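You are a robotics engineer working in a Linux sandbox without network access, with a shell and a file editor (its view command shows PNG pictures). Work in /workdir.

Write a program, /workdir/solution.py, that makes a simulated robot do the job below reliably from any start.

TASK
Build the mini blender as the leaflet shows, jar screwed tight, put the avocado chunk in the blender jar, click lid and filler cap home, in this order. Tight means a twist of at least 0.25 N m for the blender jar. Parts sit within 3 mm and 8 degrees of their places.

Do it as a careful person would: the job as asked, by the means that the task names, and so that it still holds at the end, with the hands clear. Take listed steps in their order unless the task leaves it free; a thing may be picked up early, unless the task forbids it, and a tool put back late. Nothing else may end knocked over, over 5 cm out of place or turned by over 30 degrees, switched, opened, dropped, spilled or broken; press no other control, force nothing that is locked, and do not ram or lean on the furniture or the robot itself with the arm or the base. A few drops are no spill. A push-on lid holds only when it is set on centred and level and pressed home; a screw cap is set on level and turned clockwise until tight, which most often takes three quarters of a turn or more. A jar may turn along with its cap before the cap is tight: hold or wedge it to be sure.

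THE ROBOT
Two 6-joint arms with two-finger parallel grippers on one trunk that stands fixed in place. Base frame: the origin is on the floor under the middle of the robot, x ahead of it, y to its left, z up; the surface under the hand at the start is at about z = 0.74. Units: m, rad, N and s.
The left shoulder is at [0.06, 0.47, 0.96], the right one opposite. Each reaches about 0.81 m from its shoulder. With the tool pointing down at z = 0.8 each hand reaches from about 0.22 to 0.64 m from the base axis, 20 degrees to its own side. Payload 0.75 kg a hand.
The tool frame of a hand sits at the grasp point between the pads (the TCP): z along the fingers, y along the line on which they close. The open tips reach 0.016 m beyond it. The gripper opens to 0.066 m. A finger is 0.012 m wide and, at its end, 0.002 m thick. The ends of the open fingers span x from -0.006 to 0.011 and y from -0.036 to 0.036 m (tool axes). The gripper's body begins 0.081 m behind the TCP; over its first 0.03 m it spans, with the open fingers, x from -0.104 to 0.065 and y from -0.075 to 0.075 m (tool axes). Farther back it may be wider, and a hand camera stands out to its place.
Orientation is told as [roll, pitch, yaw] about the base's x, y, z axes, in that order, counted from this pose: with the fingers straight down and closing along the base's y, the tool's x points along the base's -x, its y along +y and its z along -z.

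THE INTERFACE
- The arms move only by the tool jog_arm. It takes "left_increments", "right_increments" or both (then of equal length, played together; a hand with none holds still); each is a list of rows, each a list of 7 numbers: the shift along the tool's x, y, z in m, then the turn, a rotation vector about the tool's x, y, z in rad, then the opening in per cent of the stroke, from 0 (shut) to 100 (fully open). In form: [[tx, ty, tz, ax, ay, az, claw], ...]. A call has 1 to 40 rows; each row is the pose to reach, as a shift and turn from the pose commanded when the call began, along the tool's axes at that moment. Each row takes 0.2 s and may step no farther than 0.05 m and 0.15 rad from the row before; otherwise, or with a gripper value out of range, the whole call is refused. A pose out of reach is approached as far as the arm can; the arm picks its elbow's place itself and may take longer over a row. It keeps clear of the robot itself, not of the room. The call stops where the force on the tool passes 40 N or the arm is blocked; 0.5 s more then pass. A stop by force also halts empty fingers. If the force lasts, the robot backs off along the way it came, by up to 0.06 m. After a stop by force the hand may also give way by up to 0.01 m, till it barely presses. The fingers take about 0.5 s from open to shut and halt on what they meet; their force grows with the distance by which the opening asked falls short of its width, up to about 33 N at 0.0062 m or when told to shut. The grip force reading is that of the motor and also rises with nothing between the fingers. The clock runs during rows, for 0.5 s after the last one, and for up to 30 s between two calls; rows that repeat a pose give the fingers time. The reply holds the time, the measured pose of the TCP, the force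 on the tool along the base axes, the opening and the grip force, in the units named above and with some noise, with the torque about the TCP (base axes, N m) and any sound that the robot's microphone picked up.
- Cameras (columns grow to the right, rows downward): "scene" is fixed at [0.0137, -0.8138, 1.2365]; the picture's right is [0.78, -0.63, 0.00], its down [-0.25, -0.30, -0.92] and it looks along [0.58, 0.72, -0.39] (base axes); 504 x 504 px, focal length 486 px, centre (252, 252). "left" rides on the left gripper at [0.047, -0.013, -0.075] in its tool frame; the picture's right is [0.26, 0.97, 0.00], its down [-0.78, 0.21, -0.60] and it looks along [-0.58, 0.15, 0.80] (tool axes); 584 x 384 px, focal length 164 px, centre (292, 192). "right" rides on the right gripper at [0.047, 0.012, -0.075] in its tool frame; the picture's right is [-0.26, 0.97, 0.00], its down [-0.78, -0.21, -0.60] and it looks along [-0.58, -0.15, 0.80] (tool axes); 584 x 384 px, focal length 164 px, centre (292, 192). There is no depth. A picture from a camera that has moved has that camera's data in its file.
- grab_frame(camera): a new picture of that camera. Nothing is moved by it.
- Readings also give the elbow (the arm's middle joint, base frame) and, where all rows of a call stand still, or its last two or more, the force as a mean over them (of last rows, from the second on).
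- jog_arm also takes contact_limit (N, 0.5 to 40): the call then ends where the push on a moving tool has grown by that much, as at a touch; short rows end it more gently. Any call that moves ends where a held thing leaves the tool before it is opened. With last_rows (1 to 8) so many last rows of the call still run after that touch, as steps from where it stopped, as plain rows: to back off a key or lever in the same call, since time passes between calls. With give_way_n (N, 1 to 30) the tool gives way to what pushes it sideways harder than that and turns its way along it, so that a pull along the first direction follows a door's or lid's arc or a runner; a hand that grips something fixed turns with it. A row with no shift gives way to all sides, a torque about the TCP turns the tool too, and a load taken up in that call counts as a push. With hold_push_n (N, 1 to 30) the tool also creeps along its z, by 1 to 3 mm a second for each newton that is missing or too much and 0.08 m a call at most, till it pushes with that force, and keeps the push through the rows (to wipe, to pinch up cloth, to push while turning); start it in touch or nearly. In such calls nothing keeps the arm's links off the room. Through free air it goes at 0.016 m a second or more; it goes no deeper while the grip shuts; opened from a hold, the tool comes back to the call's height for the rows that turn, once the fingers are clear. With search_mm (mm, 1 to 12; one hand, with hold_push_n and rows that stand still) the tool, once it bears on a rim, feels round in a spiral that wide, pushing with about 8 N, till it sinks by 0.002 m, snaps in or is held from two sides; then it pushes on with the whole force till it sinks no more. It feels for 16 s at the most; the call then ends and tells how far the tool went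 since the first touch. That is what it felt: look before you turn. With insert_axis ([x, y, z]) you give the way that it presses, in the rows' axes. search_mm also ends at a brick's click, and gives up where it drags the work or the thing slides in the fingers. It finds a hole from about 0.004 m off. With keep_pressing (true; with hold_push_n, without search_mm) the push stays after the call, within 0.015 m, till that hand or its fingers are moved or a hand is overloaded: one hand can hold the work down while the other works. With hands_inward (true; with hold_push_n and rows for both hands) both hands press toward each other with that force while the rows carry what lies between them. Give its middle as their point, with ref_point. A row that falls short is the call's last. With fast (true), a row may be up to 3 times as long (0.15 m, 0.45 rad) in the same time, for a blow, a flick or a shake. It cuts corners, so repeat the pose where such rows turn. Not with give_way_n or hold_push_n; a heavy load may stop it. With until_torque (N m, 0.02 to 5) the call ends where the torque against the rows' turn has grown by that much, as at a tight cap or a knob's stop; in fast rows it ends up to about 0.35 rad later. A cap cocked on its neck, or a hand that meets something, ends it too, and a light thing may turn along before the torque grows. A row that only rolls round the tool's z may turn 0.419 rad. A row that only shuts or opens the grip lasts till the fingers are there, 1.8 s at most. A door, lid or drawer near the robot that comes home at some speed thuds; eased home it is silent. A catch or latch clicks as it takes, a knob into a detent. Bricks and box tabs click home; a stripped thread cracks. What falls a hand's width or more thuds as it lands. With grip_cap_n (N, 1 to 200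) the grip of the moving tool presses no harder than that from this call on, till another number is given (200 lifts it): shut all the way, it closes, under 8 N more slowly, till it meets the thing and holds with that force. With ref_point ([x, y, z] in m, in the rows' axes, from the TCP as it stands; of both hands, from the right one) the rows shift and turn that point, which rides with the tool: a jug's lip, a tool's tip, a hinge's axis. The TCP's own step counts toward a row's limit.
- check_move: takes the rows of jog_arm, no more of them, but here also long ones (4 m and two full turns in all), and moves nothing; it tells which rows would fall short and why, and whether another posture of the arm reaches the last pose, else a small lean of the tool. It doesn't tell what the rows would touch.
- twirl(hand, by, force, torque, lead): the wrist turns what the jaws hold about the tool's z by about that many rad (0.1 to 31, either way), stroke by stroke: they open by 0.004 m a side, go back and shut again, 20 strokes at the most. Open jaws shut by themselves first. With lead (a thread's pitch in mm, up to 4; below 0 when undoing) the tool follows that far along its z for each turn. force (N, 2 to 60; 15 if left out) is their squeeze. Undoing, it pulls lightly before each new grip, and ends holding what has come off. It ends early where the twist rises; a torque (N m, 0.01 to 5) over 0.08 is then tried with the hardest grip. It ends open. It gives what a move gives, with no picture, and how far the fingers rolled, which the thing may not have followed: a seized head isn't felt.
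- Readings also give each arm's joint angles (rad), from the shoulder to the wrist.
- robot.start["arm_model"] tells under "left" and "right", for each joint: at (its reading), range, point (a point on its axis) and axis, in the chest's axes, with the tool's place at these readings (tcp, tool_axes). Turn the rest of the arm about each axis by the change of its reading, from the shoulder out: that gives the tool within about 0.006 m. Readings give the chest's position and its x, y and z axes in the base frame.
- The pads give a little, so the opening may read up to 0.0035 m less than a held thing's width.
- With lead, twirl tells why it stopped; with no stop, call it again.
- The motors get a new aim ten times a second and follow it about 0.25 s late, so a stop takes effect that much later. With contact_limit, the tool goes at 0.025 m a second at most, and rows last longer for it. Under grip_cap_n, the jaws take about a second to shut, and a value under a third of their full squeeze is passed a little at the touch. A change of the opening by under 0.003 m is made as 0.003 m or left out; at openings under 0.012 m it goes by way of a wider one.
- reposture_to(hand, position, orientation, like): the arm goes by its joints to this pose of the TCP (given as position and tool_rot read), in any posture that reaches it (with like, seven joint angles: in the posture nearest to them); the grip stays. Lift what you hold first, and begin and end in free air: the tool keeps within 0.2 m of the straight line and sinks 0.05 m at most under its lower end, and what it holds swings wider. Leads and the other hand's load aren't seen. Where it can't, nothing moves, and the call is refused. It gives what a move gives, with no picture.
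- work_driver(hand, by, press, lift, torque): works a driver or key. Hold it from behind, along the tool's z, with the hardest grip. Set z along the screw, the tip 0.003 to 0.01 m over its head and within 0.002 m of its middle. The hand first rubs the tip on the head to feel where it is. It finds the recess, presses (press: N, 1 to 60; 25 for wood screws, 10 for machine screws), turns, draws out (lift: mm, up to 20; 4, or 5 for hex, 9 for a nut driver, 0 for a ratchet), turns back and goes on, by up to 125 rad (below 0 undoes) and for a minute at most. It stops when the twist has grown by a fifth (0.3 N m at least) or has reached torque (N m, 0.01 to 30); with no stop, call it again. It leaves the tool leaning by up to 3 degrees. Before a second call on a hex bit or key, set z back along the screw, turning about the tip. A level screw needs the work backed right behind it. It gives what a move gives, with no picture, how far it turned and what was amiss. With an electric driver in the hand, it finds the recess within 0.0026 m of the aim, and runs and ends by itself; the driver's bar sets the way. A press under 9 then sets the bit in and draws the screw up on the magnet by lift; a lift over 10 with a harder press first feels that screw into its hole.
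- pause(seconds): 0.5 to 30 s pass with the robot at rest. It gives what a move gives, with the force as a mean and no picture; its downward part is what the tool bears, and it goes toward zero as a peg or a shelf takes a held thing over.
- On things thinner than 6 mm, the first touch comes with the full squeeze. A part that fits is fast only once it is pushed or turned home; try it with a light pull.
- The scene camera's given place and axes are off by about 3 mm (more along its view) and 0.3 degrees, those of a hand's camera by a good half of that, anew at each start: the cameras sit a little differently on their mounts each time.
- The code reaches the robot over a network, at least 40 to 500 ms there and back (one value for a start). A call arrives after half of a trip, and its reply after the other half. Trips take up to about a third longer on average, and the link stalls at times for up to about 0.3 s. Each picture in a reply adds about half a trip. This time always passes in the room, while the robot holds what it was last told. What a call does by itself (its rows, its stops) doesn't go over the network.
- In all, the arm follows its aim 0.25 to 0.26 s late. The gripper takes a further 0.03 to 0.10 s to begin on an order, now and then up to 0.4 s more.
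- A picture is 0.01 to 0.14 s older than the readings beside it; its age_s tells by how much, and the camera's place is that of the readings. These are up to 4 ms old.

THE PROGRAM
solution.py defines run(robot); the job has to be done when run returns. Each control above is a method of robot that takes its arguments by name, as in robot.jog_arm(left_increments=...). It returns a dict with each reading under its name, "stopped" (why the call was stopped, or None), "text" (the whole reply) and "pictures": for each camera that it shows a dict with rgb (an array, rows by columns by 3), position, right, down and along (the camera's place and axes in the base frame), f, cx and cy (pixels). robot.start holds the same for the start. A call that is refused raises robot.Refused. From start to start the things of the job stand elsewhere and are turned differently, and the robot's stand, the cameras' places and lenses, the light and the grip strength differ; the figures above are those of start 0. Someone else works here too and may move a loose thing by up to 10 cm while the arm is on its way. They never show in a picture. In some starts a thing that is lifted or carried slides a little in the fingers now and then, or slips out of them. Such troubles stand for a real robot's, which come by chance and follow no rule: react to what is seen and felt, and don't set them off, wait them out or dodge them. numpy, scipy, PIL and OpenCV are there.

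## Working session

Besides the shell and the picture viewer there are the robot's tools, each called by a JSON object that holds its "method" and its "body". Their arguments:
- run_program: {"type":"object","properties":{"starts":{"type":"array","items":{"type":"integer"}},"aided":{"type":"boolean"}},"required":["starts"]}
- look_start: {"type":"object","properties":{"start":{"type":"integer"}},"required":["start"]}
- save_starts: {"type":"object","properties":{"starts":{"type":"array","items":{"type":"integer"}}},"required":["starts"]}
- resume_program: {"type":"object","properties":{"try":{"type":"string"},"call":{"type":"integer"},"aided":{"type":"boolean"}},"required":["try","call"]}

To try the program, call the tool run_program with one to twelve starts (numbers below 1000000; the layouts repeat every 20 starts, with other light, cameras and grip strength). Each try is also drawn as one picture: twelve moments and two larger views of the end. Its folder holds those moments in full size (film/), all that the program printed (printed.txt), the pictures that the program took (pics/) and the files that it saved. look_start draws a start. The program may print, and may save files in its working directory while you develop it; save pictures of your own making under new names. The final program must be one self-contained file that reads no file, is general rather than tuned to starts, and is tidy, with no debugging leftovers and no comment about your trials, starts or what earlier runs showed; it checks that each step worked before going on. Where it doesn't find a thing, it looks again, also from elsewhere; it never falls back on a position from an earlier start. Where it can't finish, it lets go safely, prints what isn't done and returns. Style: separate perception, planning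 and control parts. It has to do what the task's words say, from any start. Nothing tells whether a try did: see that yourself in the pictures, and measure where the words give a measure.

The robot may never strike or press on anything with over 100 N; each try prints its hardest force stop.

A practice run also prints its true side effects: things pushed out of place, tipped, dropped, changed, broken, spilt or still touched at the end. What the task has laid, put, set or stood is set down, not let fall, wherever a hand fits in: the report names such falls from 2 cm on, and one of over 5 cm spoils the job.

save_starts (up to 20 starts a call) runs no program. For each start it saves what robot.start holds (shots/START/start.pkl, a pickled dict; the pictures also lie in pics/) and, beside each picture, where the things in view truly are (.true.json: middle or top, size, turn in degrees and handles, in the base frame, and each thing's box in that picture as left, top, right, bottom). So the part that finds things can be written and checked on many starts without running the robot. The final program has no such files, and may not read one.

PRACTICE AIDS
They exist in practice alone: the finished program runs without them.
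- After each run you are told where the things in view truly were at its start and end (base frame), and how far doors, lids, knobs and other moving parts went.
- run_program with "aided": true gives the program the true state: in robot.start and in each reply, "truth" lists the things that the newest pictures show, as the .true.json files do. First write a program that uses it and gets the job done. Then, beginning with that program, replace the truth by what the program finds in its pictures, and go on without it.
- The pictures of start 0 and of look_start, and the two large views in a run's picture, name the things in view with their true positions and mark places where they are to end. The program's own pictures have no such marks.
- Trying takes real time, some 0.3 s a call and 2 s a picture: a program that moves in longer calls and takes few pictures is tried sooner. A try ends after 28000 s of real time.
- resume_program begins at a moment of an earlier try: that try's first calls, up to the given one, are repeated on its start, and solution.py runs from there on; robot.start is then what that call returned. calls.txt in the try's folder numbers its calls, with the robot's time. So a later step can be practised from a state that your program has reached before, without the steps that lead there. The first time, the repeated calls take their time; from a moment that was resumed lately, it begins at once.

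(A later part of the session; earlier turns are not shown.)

View /tmp/m0.png

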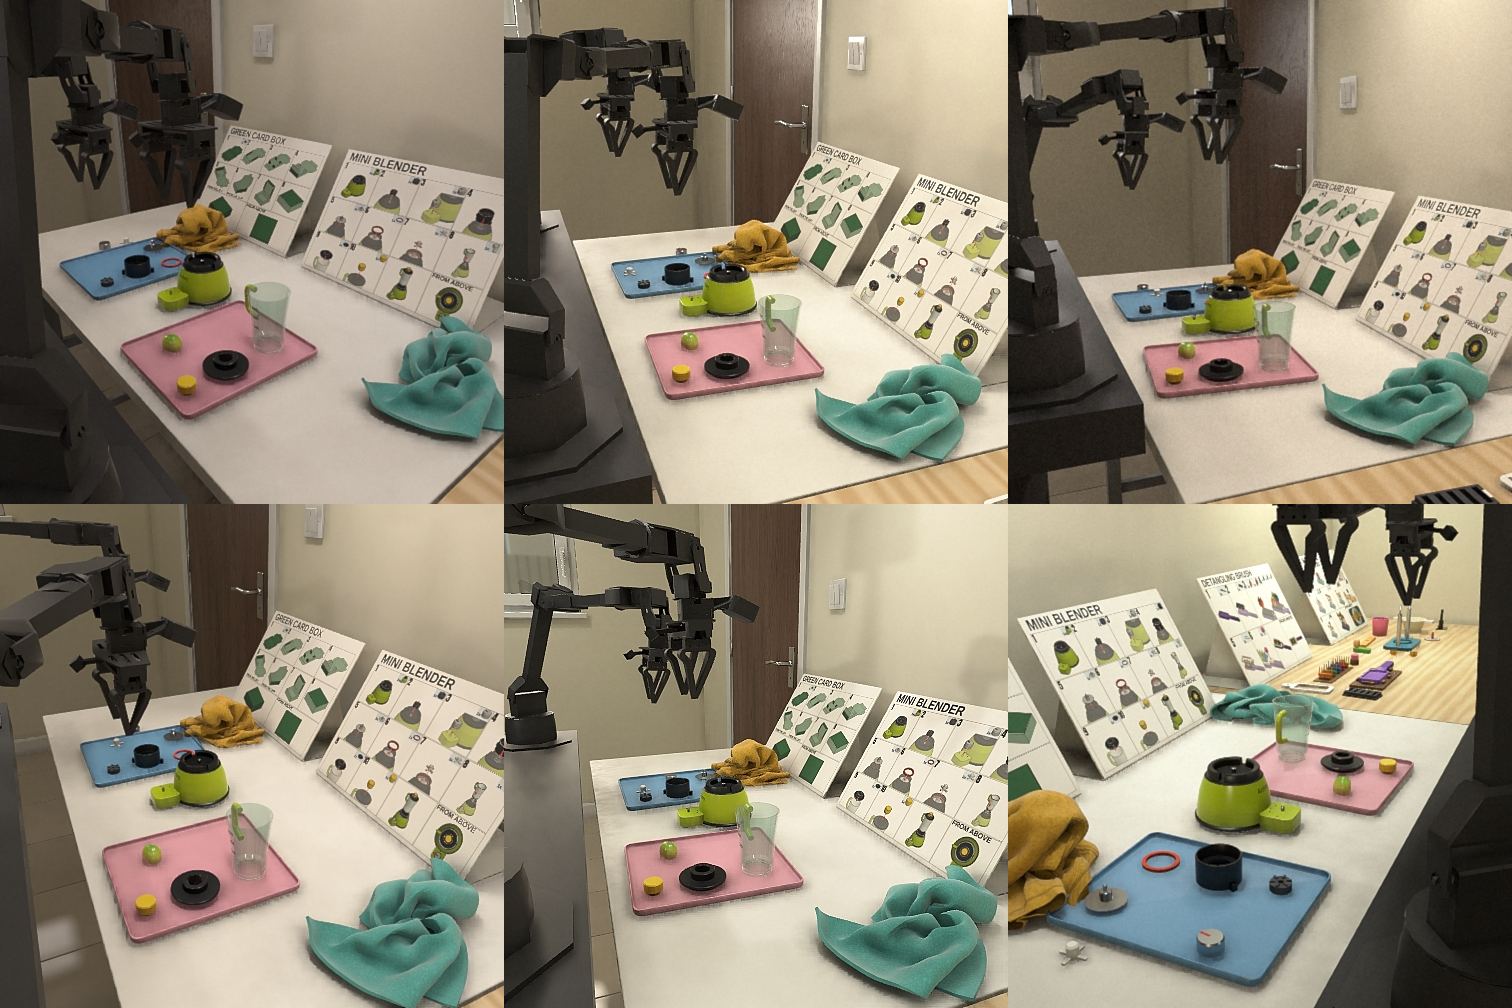

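View /tmp/m6.png

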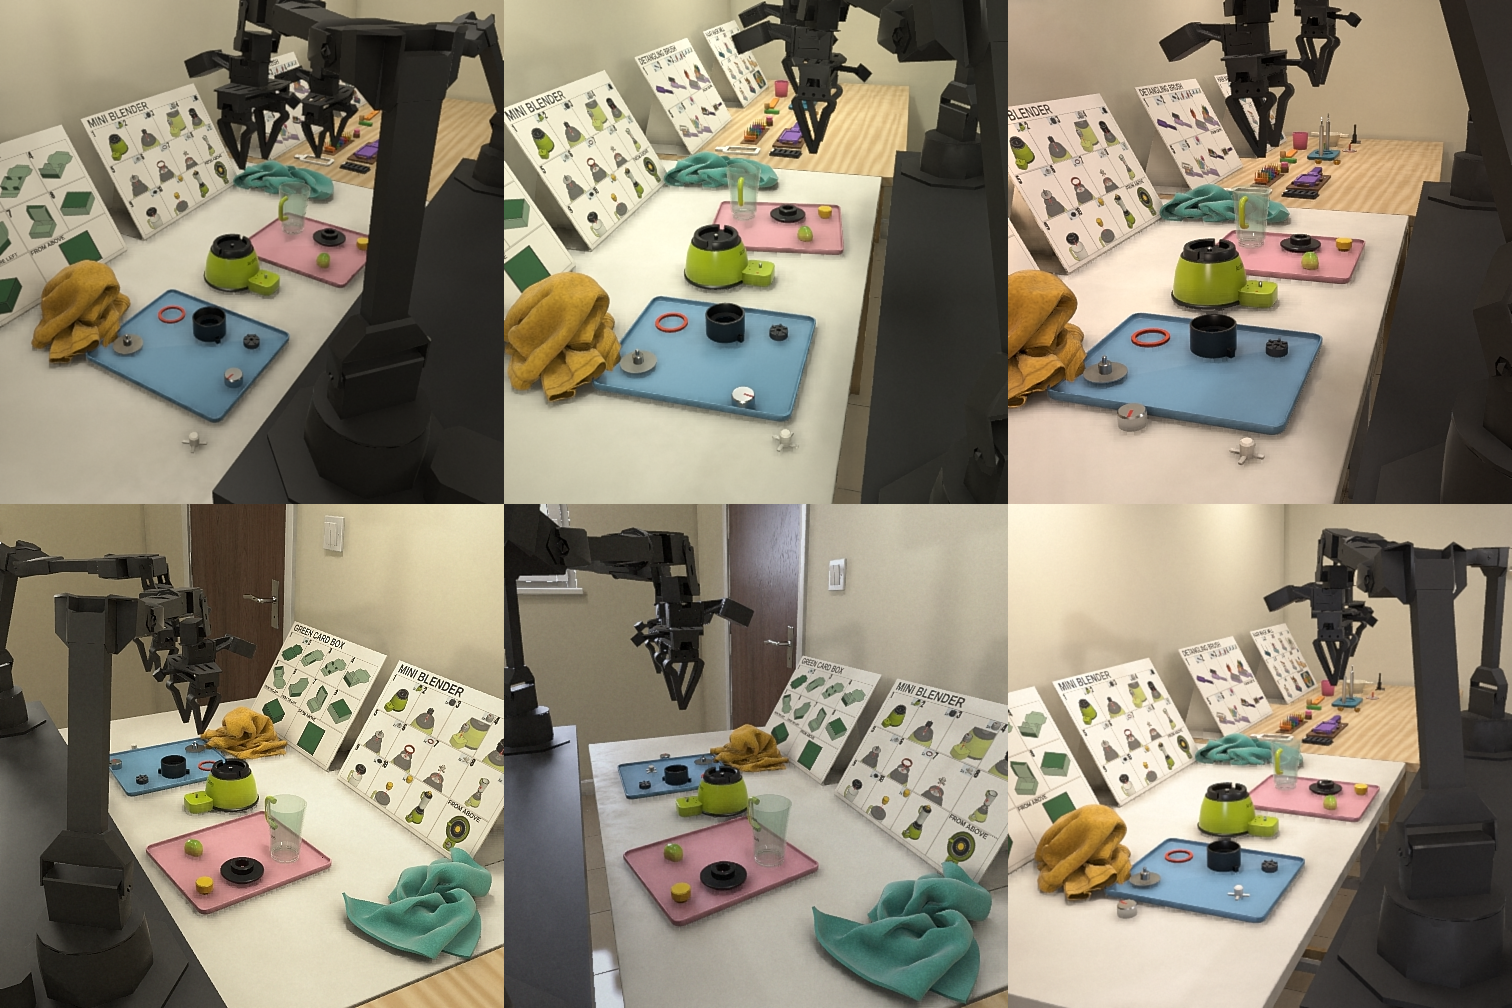

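View /tmp/m12.png

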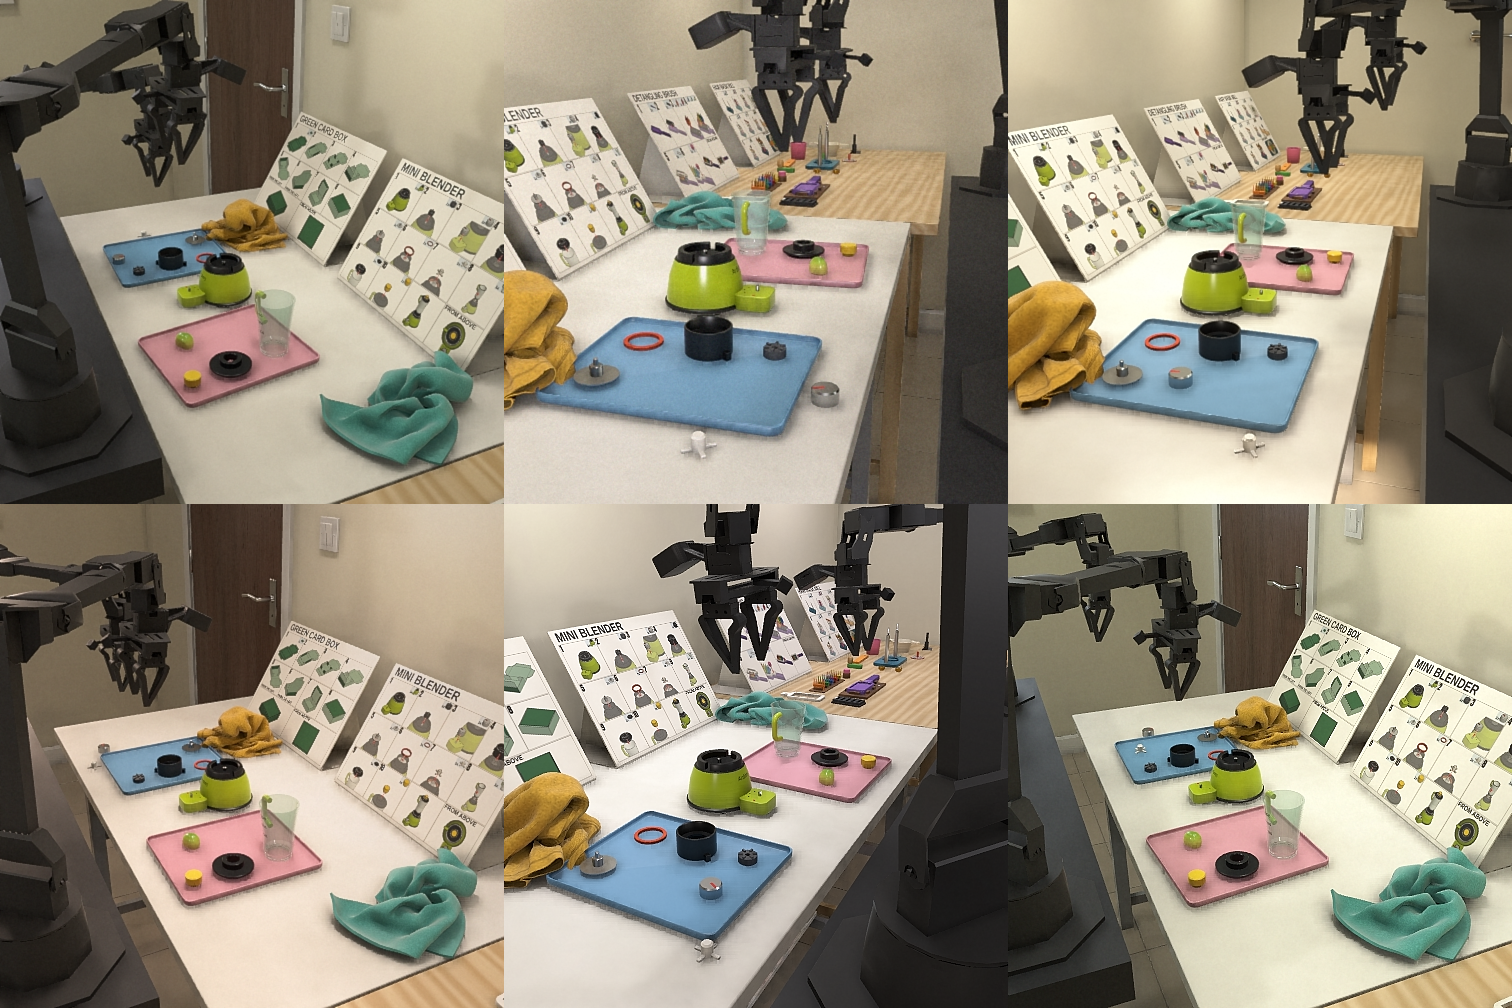

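```bash
cd /workdir; python3 - <<'E'
import json,pickle,numpy as np
names=['mini blender base','drive coupling','speed knob','jar collar','spindle plate','sealing ring','blunt beater','blender jar','avocado chunk','jar lid','filler cap','blue drying tray','pink drying tray']
A={}
for s in range(20):
    T={}
    for c in ['scene','left','right']:
        for t in json.load(open(f'/workdir/shots/{s}/pics/000_{c}.true.json'))['things']:
            if 'centre' in t and 'size' in t: T[t['name']]=t
    A[s]=T
for grp in [names[:4],names[4:8],names[8:11]+names[12:]]:
    print('   '+' | '.join(f'{n:26s}' for n in grp))
    for s in range(20):
        T=A[s]
        print(f'{s:2d} '+' | '.join((f"{T[n]['centre'][0]:.3f} {T[n]['centre'][1]:6.3f} {T[n]['foot_top_z'][0]:.3f} {T[n]['yaw']:5.0f} t{T[n]['tilt']}" if n in T else ' '*26) for n in grp))
for s in range(20):
    d=pickle.load(open(f'shots/{s}/start.pkl','rb'))
    print(s,d['left_position'],d['right_position'],d['chest position'],d['pictures']['scene']['position'],d['pictures']['scene']['f'],d['pictures']['left']['f'],d['pictures']['right']['f'],d['pictures']['left']['rgb'].shape, d['arm_model']['left']['point'][1])
E
```

```text
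   mini blender base          | drive coupling             | speed knob                 | jar collar                
 0 0.495 -0.028 0.740   -90 t0 | 0.370  0.137 0.744   -90 t0 | 0.456  0.352 0.740   -93 t0 | 0.450  0.147 0.744   -30 t0
 1 0.445  0.022 0.740   -90 t0 | 0.320  0.187 0.744   -90 t0 | 0.459  0.397 0.740   -89 t0 | 0.400  0.197 0.744   -30 t0
 2 0.445 -0.078 0.740   -90 t0 | 0.320  0.087 0.744   -90 t0 | 0.357  0.296 0.740     0 t0 | 0.400  0.097 0.744   -30 t0
 3 0.495  0.122 0.740   -90 t0 | 0.370  0.287 0.744   -90 t0 | 0.466  0.494 0.740  -156 t0 | 0.450  0.297 0.744   -30 t0
 4 0.445 -0.028 0.740   -90 t0 | 0.320  0.137 0.744   -90 t0 | 0.406  0.264 0.745   -17 t0 | 0.400  0.147 0.744   -30 t0
 5 0.445  0.072 0.740   -90 t0 | 0.320  0.237 0.744   -90 t0 | 0.342  0.376 0.744   171 t0 | 0.400  0.247 0.744   -30 t0
 6 0.445  0.122 0.740   -90 t0 | 0.320  0.287 0.744   -90 t0 | 0.298  0.377 0.744   -98 t0 | 0.400  0.297 0.744   -30 t0
 7 0.445 -0.078 0.740   -90 t0 | 0.320  0.087 0.744   -90 t0 | 0.334  0.243 0.744   -11 t0 | 0.400  0.097 0.744   -30 t0
 8 0.445 -0.078 0.740   -90 t0 | 0.320  0.087 0.744   -90 t0 | 0.425  0.277 0.740   -78 t0 | 0.400  0.097 0.744   -30 t0
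 9 0.445  0.022 0.740   -90 t0 | 0.320  0.187 0.744   -90 t0 | 0.288  0.293 0.744   -84 t0 | 0.400  0.197 0.744   -30 t0
10 0.445  0.122 0.740   -90 t0 | 0.320  0.287 0.744   -90 t0 | 0.405  0.482 0.740  -102 t0 | 0.400  0.297 0.744   -30 t0
11 0.495 -0.028 0.740   -90 t0 | 0.370  0.137 0.744   -90 t0 | 0.522  0.347 0.740   164 t0 | 0.450  0.147 0.744   -30 t0
12 0.445 -0.078 0.740   -90 t0 | 0.320  0.087 0.744   -90 t0 | 0.291  0.164 0.744   153 t0 | 0.400  0.097 0.744   -30 t0
13 0.495  0.072 0.740   -90 t0 | 0.370  0.237 0.744   -90 t0 | 0.293  0.324 0.740  -156 t0 | 0.450  0.247 0.744   -30 t0
14 0.495  0.072 0.740   -90 t0 | 0.370  0.237 0.744   -90 t0 | 0.470  0.342 0.745  -171 t0 | 0.450  0.247 0.744   -30 t0
15 0.495 -0.028 0.740   -90 t0 | 0.370  0.137 0.744   -90 t0 | 0.342  0.350 0.740   -87 t0 | 0.450  0.147 0.744   -30 t0
16 0.495  0.072 0.740   -90 t0 | 0.370  0.237 0.744   -90 t0 | 0.374  0.329 0.744   -29 t0 | 0.450  0.247 0.744   -30 t0
17 0.495 -0.078 0.740   -90 t0 | 0.370  0.087 0.744   -90 t0 | 0.417  0.298 0.740   174 t0 | 0.450  0.097 0.744   -30 t0
18 0.545  0.072 0.740   -90 t0 | 0.420  0.237 0.744   -90 t0 | 0.540  0.450 0.740    80 t0 | 0.500  0.247 0.744   -30 t0
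19 0.495  0.022 0.740   -90 t0 | 0.370  0.187 0.744   -90 t0 | 0.294  0.335 0.740    90 t0 | 0.450  0.197 0.744   -30 t0
   spindle plate              | sealing ring               | blunt beater               | blender jar               
 0 0.545  0.252 0.745   -70 t0 | 0.537  0.145 0.745   -90 t0 | 0.516  0.349 0.740  -112 t0 | 0.491 -0.255 0.744   -91 t0
 1 0.495  0.302 0.745   -70 t0 | 0.487  0.195 0.745   -90 t0 | 0.305  0.282 0.744   125 t0 | 0.471 -0.231 0.744   -92 t0
 2 0.495  0.202 0.745   -70 t0 | 0.487  0.095 0.745   -90 t0 | 0.378  0.223 0.745  -179 t0 | 0.457 -0.323 0.744   -96 t0
 3 0.545  0.402 0.745   -70 t0 | 0.537  0.295 0.745   -90 t0 | 0.406  0.424 0.744   103 t0 | 0.500 -0.137 0.744   -90 t0
 4 0.495  0.252 0.745   -70 t0 | 0.487  0.145 0.745   -90 t0 | 0.322  0.199 0.744  -174 t0 | 0.448 -0.262 0.744   -92 t0
 5 0.495  0.352 0.745   -70 t0 | 0.487  0.245 0.745   -90 t0 | 0.471  0.443 0.740    91 t0 | 0.475 -0.165 0.744   -92 t0
 6 0.495  0.402 0.745   -70 t0 | 0.487  0.295 0.745   -90 t0 | 0.281  0.502 0.740  -153 t0 | 0.455 -0.109 0.744   -93 t0
 7 0.495  0.202 0.745   -70 t0 | 0.487  0.095 0.745   -90 t0 | 0.270  0.292 0.740   162 t0 | 0.482 -0.320 0.744   -82 t0
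 8 0.495  0.202 0.745   -70 t0 | 0.487  0.095 0.745   -90 t0 | 0.296  0.298 0.740    85 t0 | 0.480 -0.333 0.744   -90 t0
 9 0.495  0.302 0.745   -70 t0 | 0.487  0.195 0.745   -90 t0 | 0.362  0.386 0.740    93 t0 | 0.457 -0.214 0.744   -84 t0
10 0.495  0.402 0.745   -70 t0 | 0.487  0.295 0.745   -90 t0 | 0.352  0.391 0.744  -139 t0 | 0.471 -0.111 0.744   -77 t0
11 0.545  0.252 0.745   -70 t0 | 0.537  0.145 0.745   -90 t0 | 0.384  0.244 0.744   -79 t0 | 0.485 -0.288 0.744   -91 t0
12 0.495  0.202 0.745   -70 t0 | 0.487  0.095 0.745   -90 t0 | 0.387  0.298 0.740    79 t0 | 0.468 -0.306 0.744   -83 t0
13 0.545  0.352 0.745   -70 t0 | 0.537  0.245 0.745   -90 t0 | 0.390  0.448 0.740   -53 t0 | 0.521 -0.179 0.744   -86 t0
14 0.545  0.352 0.745   -70 t0 | 0.537  0.245 0.745   -90 t0 | 0.351  0.444 0.740   -51 t0 | 0.529 -0.160 0.744   -89 t0
15 0.545  0.252 0.745   -70 t0 | 0.537  0.145 0.745   -90 t0 | 0.297  0.265 0.740   175 t0 | 0.514 -0.261 0.744   -90 t0
16 0.545  0.352 0.745   -70 t0 | 0.537  0.245 0.745   -90 t0 | 0.318  0.426 0.740   175 t0 | 0.506 -0.171 0.744   -92 t0
17 0.545  0.202 0.745   -70 t0 | 0.537  0.095 0.745   -90 t0 | 0.373  0.199 0.744  -145 t0 | 0.507 -0.321 0.744   -85 t0
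18 0.595  0.352 0.745   -70 t0 | 0.587  0.245 0.745   -90 t0 | 0.473  0.378 0.745     2 t0 | 0.542 -0.160 0.744   -92 t0
19 0.545  0.302 0.745   -70 t0 | 0.537  0.195 0.745   -90 t0 | 0.411  0.402 0.740   -39 t0 | 0.524 -0.241 0.744   -94 t0
   avocado chunk              | jar lid                    | filler cap                 | pink drying tray          
 0 0.357 -0.167 0.744   114 t0 | 0.396 -0.274 0.744   -91 t0 | 0.316 -0.283 0.744   -91 t0 | 0.416 -0.224 0.740   -91 t0
 1 0.340 -0.139 0.744   113 t0 | 0.375 -0.247 0.744   -92 t0 | 0.295 -0.254 0.744   -92 t0 | 0.397 -0.198 0.740   -92 t0
 2 0.332 -0.224 0.744   109 t0 | 0.360 -0.334 0.744   -96 t0 | 0.280 -0.336 0.744   -96 t0 | 0.385 -0.286 0.740   -96 t0
 3 0.365 -0.051 0.744   115 t0 | 0.405 -0.157 0.744   -90 t0 | 0.325 -0.167 0.744   -90 t0 | 0.425 -0.107 0.740   -90 t0
 4 0.317 -0.170 0.744   113 t0 | 0.352 -0.278 0.744   -92 t0 | 0.272 -0.285 0.744   -92 t0 | 0.374 -0.229 0.740   -92 t0
 5 0.344 -0.073 0.744   113 t0 | 0.379 -0.181 0.744   -92 t0 | 0.299 -0.188 0.744   -92 t0 | 0.401 -0.132 0.740   -92 t0
 6 0.325 -0.016 0.744   112 t0 | 0.359 -0.124 0.744   -93 t0 | 0.279 -0.130 0.744   -93 t0 | 0.382 -0.076 0.740   -93 t0
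 7 0.336 -0.254 0.744   123 t0 | 0.391 -0.354 0.744   -82 t0 | 0.313 -0.375 0.744   -82 t0 | 0.403 -0.301 0.740   -82 t0
 8 0.345 -0.247 0.744   115 t0 | 0.385 -0.353 0.744   -90 t0 | 0.305 -0.363 0.744   -90 t0 | 0.405 -0.303 0.740   -90 t0
 9 0.314 -0.141 0.744   121 t0 | 0.364 -0.243 0.744   -84 t0 | 0.286 -0.261 0.744   -84 t0 | 0.379 -0.191 0.740   -84 t0
10 0.321 -0.057 0.744   128 t0 | 0.383 -0.151 0.744   -77 t0 | 0.307 -0.179 0.744   -77 t0 | 0.391 -0.098 0.740   -77 t0
11 0.351 -0.200 0.744   114 t0 | 0.390 -0.307 0.744   -91 t0 | 0.309 -0.316 0.744   -91 t0 | 0.410 -0.257 0.740   -91 t0
12 0.324 -0.238 0.744   122 t0 | 0.376 -0.338 0.744   -83 t0 | 0.298 -0.358 0.744   -83 t0 | 0.390 -0.286 0.740   -83 t0
13 0.381 -0.102 0.744   119 t0 | 0.427 -0.205 0.744   -86 t0 | 0.348 -0.221 0.744   -86 t0 | 0.444 -0.154 0.740   -86 t0
14 0.393 -0.075 0.744   116 t0 | 0.434 -0.181 0.744   -89 t0 | 0.354 -0.192 0.744   -89 t0 | 0.453 -0.131 0.740   -89 t0
15 0.380 -0.175 0.744   115 t0 | 0.419 -0.281 0.744   -90 t0 | 0.339 -0.291 0.744   -90 t0 | 0.440 -0.231 0.740   -90 t0
16 0.374 -0.080 0.744   113 t0 | 0.410 -0.188 0.744   -92 t0 | 0.330 -0.195 0.744   -92 t0 | 0.432 -0.138 0.740   -92 t0
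17 0.366 -0.246 0.744   120 t0 | 0.414 -0.349 0.744   -85 t0 | 0.335 -0.365 0.744   -85 t0 | 0.430 -0.297 0.740   -85 t0
18 0.410 -0.069 0.744   113 t0 | 0.446 -0.176 0.744   -92 t0 | 0.366 -0.184 0.744   -92 t0 | 0.468 -0.127 0.740   -92 t0
19 0.396 -0.145 0.744   111 t0 | 0.428 -0.254 0.744   -94 t0 | 0.347 -0.258 0.744   -94 t0 | 0.451 -0.205 0.740   -94 t0
0 [0.3413, 0.0872, 1.0029] [0.3647, -0.2023, 1.0329] [-0.0002, 0.0, 0.9599] [ 0.0137 -0.8138  1.2365] 485.7 163.8 163.8 (384, 584, 3) [0.06, 0.47, 0.0]
1 [0.2673, 0.1102, 1.0736] [0.3121, -0.1649, 1.0545] [-0.0001, 0.0, 0.96] [ 0.0691 -1.1958  1.2767] 657.2 163.8 163.8 (384, 584, 3) [0.06, 0.47, 0.0]
2 [0.2872, 0.0182, 1.0488] [0.3643, -0.3163, 1.114] [-0.0001, 0.0001, 0.9599] [ 0.0396 -1.3286  1.1566] 653.4 163.8 163.8 (384, 584, 3) [0.06, 0.47, 0.0]
3 [0.4188, 0.3229, 1.0291] [0.35, -0.0411, 1.0018] [0.0001, -0.0002, 0.96] [ 0.2266 -0.7394  1.2833] 500.2 163.8 163.8 (384, 584, 3) [0.06, 0.47, 0.0]
4 [0.3435, 0.0783, 1.0028] [0.3554, -0.2191, 1.0541] [-0.0, -0.0001, 0.9601] [ 0.1924 -0.945   1.14  ] 467.8 163.8 163.8 (384, 584, 3) [0.06, 0.47, 0.0]
5 [0.3093, 0.1723, 1.114] [0.2658, -0.1127, 1.0622] [-0.0, -0.0, 0.96] [0.04   0.9119 1.1996] 685.8 163.8 163.8 (384, 584, 3) [0.06, 0.47, 0.0]
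6 [0.3405, 0.2425, 1.0661] [0.3499, -0.0404, 1.0021] [-0.0, 0.0002, 0.9599] [-0.0386  0.8827  1.3263] 522.3 163.8 163.8 (384, 584, 3) [0.06, 0.47, 0.0]
7 [0.2841, 0.0479, 1.0456] [0.3562, -0.2897, 1.0433] [0.0, 0.0, 0.96] [0.1827 0.801  1.2545] 589.8 163.8 163.8 (384, 584, 3) [0.06, 0.47, 0.0]
8 [0.3479, 0.0514, 1.0023] [0.341, -0.241, 1.0654] [-0.0, -0.0001, 0.9601] [0.14   0.8269 1.118 ] 668.7 163.8 163.8 (384, 584, 3) [0.06, 0.47, 0.0]
9 [0.3384, 0.0988, 1.028] [0.3264, -0.1334, 1.0036] [0.0, 0.0001, 0.9602] [-0.0448 -1.0983  1.3839] 640.3 163.8 163.8 (384, 584, 3) [0.06, 0.47, 0.0]
10 [0.3835, 0.2692, 1.031] [0.3392, -0.0974, 1.0409] [0.0001, -0.0001, 0.96] [ 0.1968 -0.7802  1.1784] 462.8 163.8 163.8 (384, 584, 3) [0.06, 0.47, 0.0]
11 [0.276, 0.086, 1.0767] [0.3406, -0.2417, 1.0727] [-0.0001, 0.0001, 0.9602] [0.0127 1.1638 1.2443] 692.4 163.8 163.8 (384, 584, 3) [0.06, 0.47, 0.0]
12 [0.3513, 0.0155, 1.002] [0.3199, -0.2697, 1.133] [-0.0001, -0.0003, 0.9599] [ 0.0283 -1.2286  1.4235] 647.6 163.8 163.8 (384, 584, 3) [0.06, 0.47, 0.0]
13 [0.3713, 0.19, 1.0039] [0.3752, -0.1814, 1.0036] [0.0002, 0.0002, 0.9601] [0.1874 0.9852 1.0941] 692.4 163.8 163.8 (384, 584, 3) [0.06, 0.47, 0.0]
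14 [0.3217, 0.1465, 1.0037] [0.2649, -0.1139, 1.0718] [0.0001, -0.0001, 0.96] [0.1996 0.9786 1.1318] 612.1 163.8 163.8 (384, 584, 3) [0.06, 0.47, 0.0]
15 [0.3366, 0.1052, 1.0032] [0.3018, -0.1836, 1.0719] [0.0, -0.0, 0.96] [ 0.0254 -1.1639  1.4108] 638.4 163.8 163.8 (384, 584, 3) [0.06, 0.47, 0.0]
16 [0.3767, 0.2344, 1.0385] [0.3364, -0.1039, 1.0031] [0.0, -0.0002, 0.9602] [0.0191 0.8654 1.1779] 575.1 163.8 163.8 (384, 584, 3) [0.06, 0.47, 0.0]
17 [0.2793, 0.0733, 1.0813] [0.3555, -0.2191, 1.0481] [-0.0001, 0.0001, 0.96] [ 0.0855 -1.2381  1.4065] 648.9 163.8 163.8 (384, 584, 3) [0.06, 0.47, 0.0]
18 [0.3548, 0.2195, 1.0577] [0.3411, -0.0866, 1.0026] [0.0001, 0.0001, 0.9599] [0.2463 0.9745 1.1384] 642.9 163.8 163.8 (384, 584, 3) [0.06, 0.47, 0.0]
19 [0.3232, 0.1433, 1.0445] [0.3295, -0.1257, 1.0039] [0.0001, 0.0001, 0.9599] [0.1851 0.9367 1.1061] 645.1 163.8 163.8 (384, 584, 3) [0.06, 0.47, 0.0]
```

{"method": "look_start", "body": {"start": 8}}

```text
time_s: 0.0
left_position: [0.3479, 0.0514, 1.0023]
left_tool_rot: [0.014, 0.01, -0.005]
left_wrist_force: [0.1, -0.2, 0.4]
left_torque: [0.02, -0.01, -0.02]
left_gripper_width: 0.0661
left_finger_force: 0.0
left_joint angles: [0.967, 0.572, 0.0, 0.925, 0.002, 1.663, 0.962]
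left_elbow: [0.1809, 0.2952, 1.1799]
right_position: [0.341, -0.241, 1.0654]
right_tool_rot: [-0.009, 0.011, 0.003]
right_wrist_force: [-0.2, -0.2, 0.6]
right_torque: [-0.02, 0.02, 0.02]
right_gripper_width: 0.0661
right_finger_force: 0.0
right_joint angles: [0.684, 0.019, 0.0, 1.529, 0.0, 1.607, 0.679]
right_elbow: [0.1111, -0.429, 1.2588]
chest position: [-0.0, -0.0001, 0.9601]
chest axes: [[1.0, 0.0, 0.0], [0.0, 1.0, 0.0], [0.0, 0.0, 1.0]]
pictures: runs/002_start8/pics/000_scene.png, runs/002_start8/pics/000_right.png, runs/002_start8/pics/000_left.png
```

```bash
cd /workdir; python3 -c "
from PIL import Image
im=Image.open('shots/8/pics/000_scene.png'); im.crop((60,170,380,490)).resize((1280,1280),Image.BICUBIC).save('/tmp/a.png')
im=Image.open('shots/13/pics/000_scene.png'); im.crop((50,170,370,490)).resize((1280,1280),Image.BICUBIC).save('/tmp/b.png')
"
```

```text
(no output)
```

View /tmp/a.png

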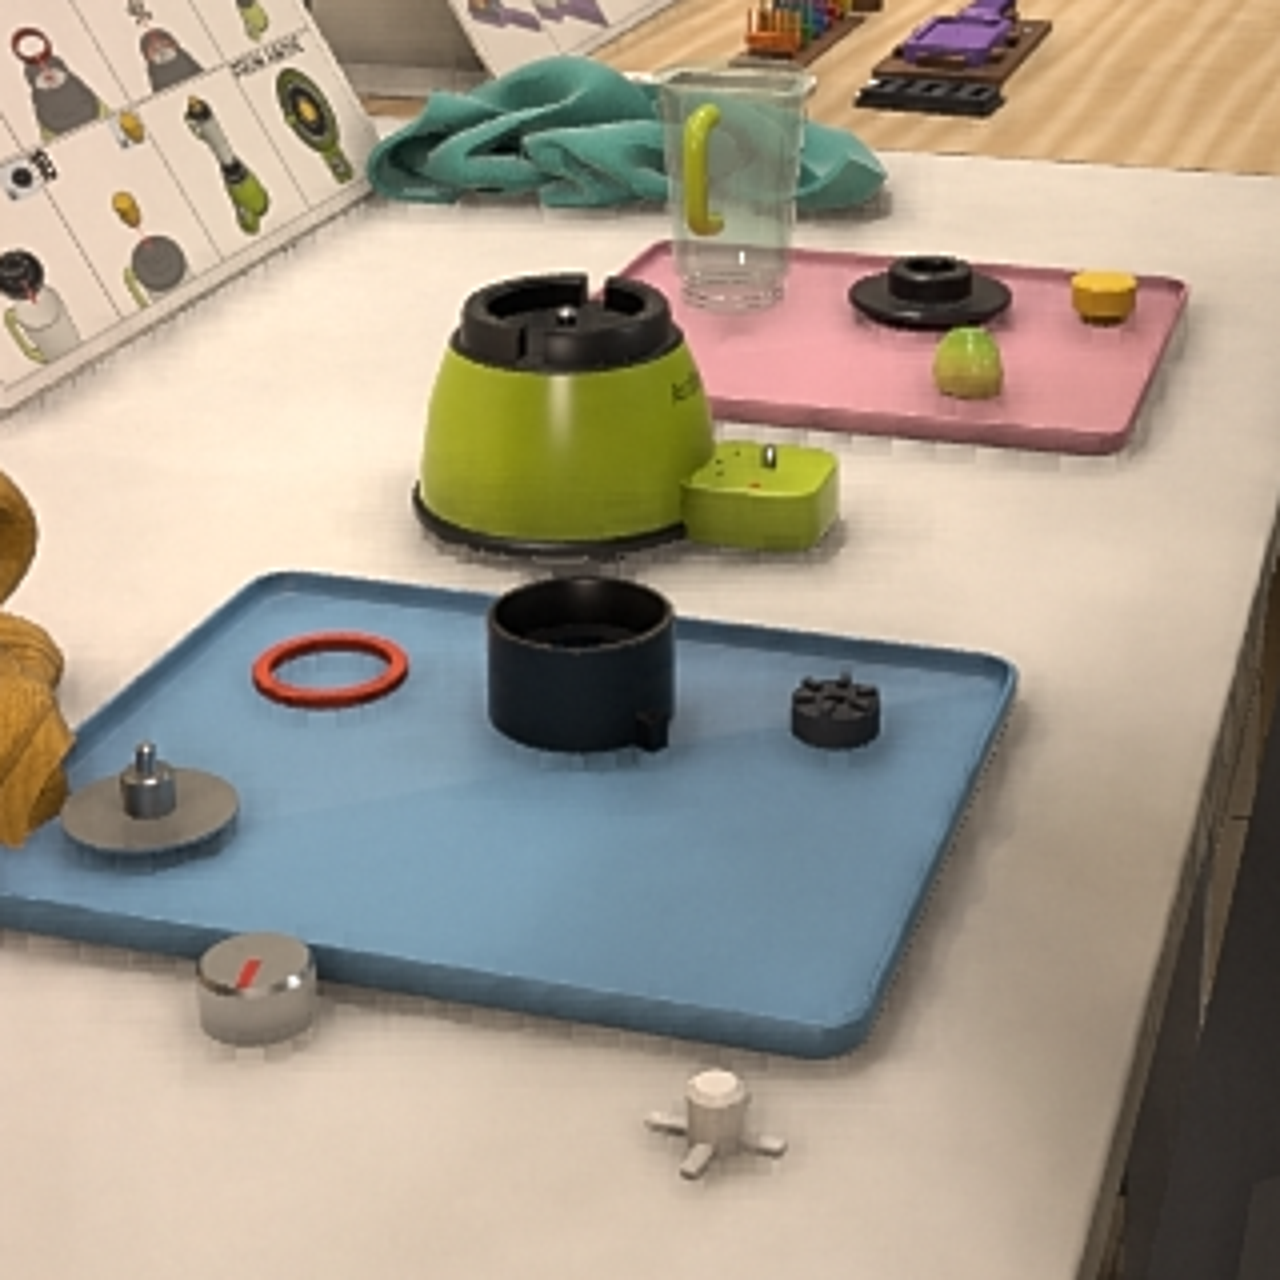

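```bash
mkdir -p /workdir/dev && cd /workdir && cat > dev/explib.py <<'E'
import numpy as np, pickle, time, os
from scipy.spatial.transform import Rotation as Rot
R0=np.diag([-1.,1.,-1.])
def rpy2R(r): return Rot.from_euler('xyz',r).as_matrix()@R0
def R2rpy(R): return Rot.from_matrix(R@R0).as_euler('xyz')
class Ex:
    def __init__(s,robot):
        s.r=robot; s.last=robot.start; s.log=[]; s.claw={'left':100,'right':100}
        s.rec('start',robot.start)
    def rec(s,tag,rep):
        s.last=rep
        s.log.append((tag,rep)); return rep
    def pose(s,h): return np.array(s.last[h+'_position']),rpy2R(s.last[h+'_tool_rot'])
    def rows(s,h,p,R,claw,step=0.03,rstep=0.12,hold=0):
        p0,Rc=s.pose(h)
        d=Rc.T@(np.array(p)-p0); w=Rot.from_matrix(Rc.T@R).as_rotvec()
        n=int(max(1,np.ceil(np.linalg.norm(d)/step),np.ceil(np.linalg.norm(w)/rstep)))
        rows=[list(map(float,list(d*(i+1)/n)+list(w*(i+1)/n)+[claw])) for i in range(n)]
        return rows+[rows[-1]]*hold
    def go(s,h,p,rpy=(0,0,0),claw=None,tag='go',step=0.03,hold=0,**kw):
        if claw is not None: s.claw[h]=claw
        R=rpy2R(rpy) if np.ndim(rpy)==1 else rpy
        rep=s.r.jog_arm(**{h+'_increments':s.rows(h,p,R,s.claw[h],step=step,hold=hold)},**kw)
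        s.rec(tag,rep); s.show(h,tag)
        return rep
    def show(s,h,tag=''):
        r=s.last
        print(len(s.log)-1,tag,'t',r['time_s'],h,r[h+'_position'],r[h+'_tool_rot'],'F',r[h+'_wrist_force'],'T',r[h+'_torque'],'w',r[h+'_gripper_width'],r[h+'_finger_force'],r['stopped'],list(r.get('pictures',{})))
    def grab(s,c,tag='grab'):
        rep=s.r.grab_frame(camera=c)
        s.log.append((tag,rep)); return rep
    def save(s):
        pickle.dump(s.log,open('log.pkl','wb'))
E
cat dev/explib.py > solution.py; cat >> solution.py <<'E'
def run(robot):
    e=Ex(robot)
    print(os.getcwd(), os.listdir('.'), [a for a in dir(robot) if not a.startswith('_')])
    try:
        t=time.time()
        r=e.go('right',[0.36,-0.35,1.03]); print(r['text']); print(list(r)); print(time.time()-t)
        t=time.time(); r=e.grab('left'); print(r['text']); print(list(r)); print(time.time()-t)
        t=time.time(); r=robot.pause(seconds=0.5); print(r['text']); print(list(r)); print(time.time()-t)
        t=time.time(); r=robot.check_move(left_increments=[[-0.5,0,0,0,0,0,100]]); print(r['text']); print(list(r)); print(time.time()-t)
        e.go('left',[0.495,-0.028,0.95])
        e.go('left',[0.495,-0.028,0.87])
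        e.go('left',[0.495,-0.028,0.845])
        e.go('left',[0.415,-0.028,0.86])
        e.go('left',[0.415,-0.028,0.80])
        e.go('left',[0.37,0.137,0.82])
        e.go('left',[0.37,0.137,0.785])
        e.go('left',[0.45,0.147,0.82])
        e.go('left',[0.537,0.145,0.80])
        e.go('left',[0.53,0.252,0.81])
        e.go('left',[0.48,0.35,0.79])
        e.go('left',[0.40,0.25,0.95])
        e.go('right',[0.316,-0.283,0.80])
        e.go('right',[0.396,-0.274,0.81])
        e.go('right',[0.396,-0.274,0.90])
        e.go('right',[0.49,-0.27,0.89])
        e.go('right',[0.49,-0.27,0.95])
    finally:
        e.save()
E
```

```text
(no output)
```

{"method": "run_program", "body": {"starts": [0], "aided": true}}

```text
start 0: the program ran to its end; ended at 28 s after 21 calls; force stops 0; side effects: none; picture: runs/003_start0/film.png
truly, at the start (base frame, m): jar collar middle [0.45, 0.147, 0.762], turned -30.0 degrees; spindle plate middle [0.545, 0.252, 0.758], turned -70.0 degrees; sealing ring middle [0.537, 0.145, 0.748], turned -90.0 degrees; drive coupling middle [0.37, 0.137, 0.751], turned -90.0 degrees; speed knob middle [0.456, 0.352, 0.748], turned -93.0 degrees; blunt beater middle [0.516, 0.349, 0.748], turned -112.0 degrees; blender jar middle [0.491, -0.255, 0.799], turned -91.0 degrees; avocado chunk middle [0.357, -0.167, 0.757], turned 114.0 degrees; blender jar top [0.491, -0.27, 0.759], turned 89.0 degrees; jar lid middle [0.396, -0.274, 0.755], turned -91.0 degrees; filler cap middle [0.316, -0.283, 0.754], turned -91.0 degrees; pink drying tray middle [0.416, -0.224, 0.746], turned -91.0 degrees; blue drying tray middle [0.455, 0.197, 0.747], turned -90.0 degrees; mini blender base middle [0.495, -0.028, 0.782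], turned -90.0 degrees; yellow t-shirt middle [0.671, 0.233, 0.772], its own corners (two of the hem, then the upper outer ends) [[0.751, 0.237, 0.741], [0.679, 0.229, 0.741], [0.623, 0.331, 0.741], [0.727, 0.156, 0.741]], the middle of its top edge [0.588, 0.256, 0.746], 21% lying open
truly, at the end (base frame, m): jar collar middle [0.45, 0.147, 0.762], turned -30.0 degrees; spindle plate middle [0.545, 0.252, 0.758], turned -70.0 degrees; sealing ring middle [0.537, 0.145, 0.748], turned -90.0 degrees; drive coupling middle [0.37, 0.137, 0.751], turned -90.0 degrees; speed knob middle [0.456, 0.352, 0.748], turned -93.0 degrees; blunt beater middle [0.516, 0.349, 0.748], turned -112.0 degrees; blender jar middle [0.491, -0.255, 0.799], turned -91.0 degrees; avocado chunk middle [0.357, -0.167, 0.757], turned 114.0 degrees; blender jar top [0.491, -0.27, 0.759], turned 89.0 degrees; jar lid middle [0.396, -0.274, 0.755], turned -91.0 degrees; filler cap middle [0.316, -0.283, 0.754], turned -91.0 degrees; pink drying tray middle [0.416, -0.224, 0.746], turned -91.0 degrees; blue drying tray middle [0.455, 0.197, 0.747], turned -90.0 degrees; mini blender base middle [0.495, -0.028, 0.782], turned -90.0 degrees; yellow t-shirt middle [0.671, 0.233, 0.772], its own corners (two of the hem, then the upper outer ends) [[0.751, 0.237, 0.741], [0.679, 0.229, 0.741], [0.623, 0.331, 0.741], [0.727, 0.156, 0.741]], the middle of its top edge [0.588, 0.256, 0.746], 21% lying open; hair towel middle [0.652, -0.511, 0.761], its own corners [[0.728, -0.435, 0.743], [0.66, -0.492, 0.743], [0.513, -0.457, 0.778], [0.616, -0.634, 0.746]], 28% lying open
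'right_joint angles', 'right_elbow', 'chest position', 'chest axes', 'truth', 'pictures']
0.8868508338928223
left hand would fall short: row 1 (row 1: the arm is stretched; short by 0.383 m and 0.0 rad; no clear posture reaches the last pose from here)
['stopped', 'text', 'left hand would fall short', 'truth', 'pictures']
0.23259210586547852
3 go t 4.9 left [0.4128, 0.0313, 0.9805] [0.007, 0.002, -0.003] F [-0.9, 1.0, -0.2] T [-0.03, -0.07, 0.0] w 0.066 0.1 None []
4 go t 5.8 left [0.4143, 0.0306, 0.9733] [0.012, 0.007, -0.003] F [0.4, -0.8, 0.4] T [0.09, 0.02, 0.02] w 0.066 0.1 None []
5 go t 6.7 left [0.4166, 0.0301, 0.9691] [0.009, 0.005, -0.003] F [-1.1, 2.6, 0.2] T [0.09, 0.04, 0.02] w 0.066 0.0 None []
6 go t 7.8 left [0.4168, 0.0133, 0.9406] [-0.004, -0.005, -0.005] F [0.3, -0.1, 0.3] T [0.09, 0.05, -0.01] w 0.066 0.2 None []
7 go t 9.3 left [0.4128, -0.0133, 0.841] [0.009, 0.003, 0.0] F [-1.3, 2.0, 0.9] T [0.08, 0.0, -0.01] w 0.066 0.0 None []
8 go t 11.3 left [0.3669, 0.1378, 0.8105] [0.003, 0.011, 0.002] F [3.2, -3.0, -1.8] T [0.04, 0.04, 0.02] w 0.066 0.0 None []
9 go t 12.3 left [0.3722, 0.1334, 0.7983] [-0.019, -0.017, -0.004] F [0.8, -0.9, 0.5] T [0.01, 0.06, 0.01] w 0.066 0.0 None []
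10 go t 13.6 left [0.4479, 0.1524, 0.8139] [0.004, 0.007, 0.009] F [-3.1, 2.6, -0.1] T [-0.07, -0.05, -0.01] w 0.066 0.0 None []
11 go t 15.2 left [0.5398, 0.1425, 0.8007] [-0.002, 0.002, 0.0] F [-6.0, 3.1, 0.4] T [0.0, -0.08, -0.01] w 0.066 0.0 None []
12 go t 16.7 left [0.5291, 0.2531, 0.7979] [0.009, 0.023, 0.002] F [4.6, -1.4, -1.3] T [0.01, 0.09, 0.04] w 0.066 0.1 None []
13 go t 18.1 left [0.4789, 0.3491, 0.791] [-0.005, -0.009, -0.007] F [3.9, -1.1, -1.6] T [0.0, 0.05, 0.0] w 0.066 0.1 None []
14 go t 20.2 left [0.398, 0.2531, 0.9482] [0.007, 0.002, -0.004] F [1.3, 0.4, -2.2] T [-0.08, -0.05, 0.03] w 0.066 0.0 None []
15 go t 22.8 right [0.3212, -0.2811, 0.8062] [0.002, -0.014, 0.003] F [1.0, 0.2, 1.4] T [-0.01, 0.08, -0.03] w 0.066 0.0 None []
16 go t 24.2 right [0.3911, -0.277, 0.8058] [-0.007, 0.002, 0.003] F [-3.6, -2.1, 0.4] T [0.04, -0.1, 0.01] w 0.066 0.0 None []
17 go t 25.7 right [0.3937, -0.2751, 0.8905] [-0.012, 0.021, -0.004] F [0.4, 0.2, -2.5] T [0.02, -0.07, 0.04] w 0.066 0.2 None []
18 go t 27.2 right [0.4913, -0.2694, 0.8995] [0.012, -0.009, -0.002] F [-3.0, -1.3, -0.1] T [-0.01, -0.09, -0.03] w 0.066 0.0 None []
19 go t 28.2 right [0.4901, -0.2703, 0.9376] [-0.001, 0.017, 0.0] F [0.9, 0.9, -1.7] T [0.07, -0.03, -0.04] w 0.066 0.1 None []
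```

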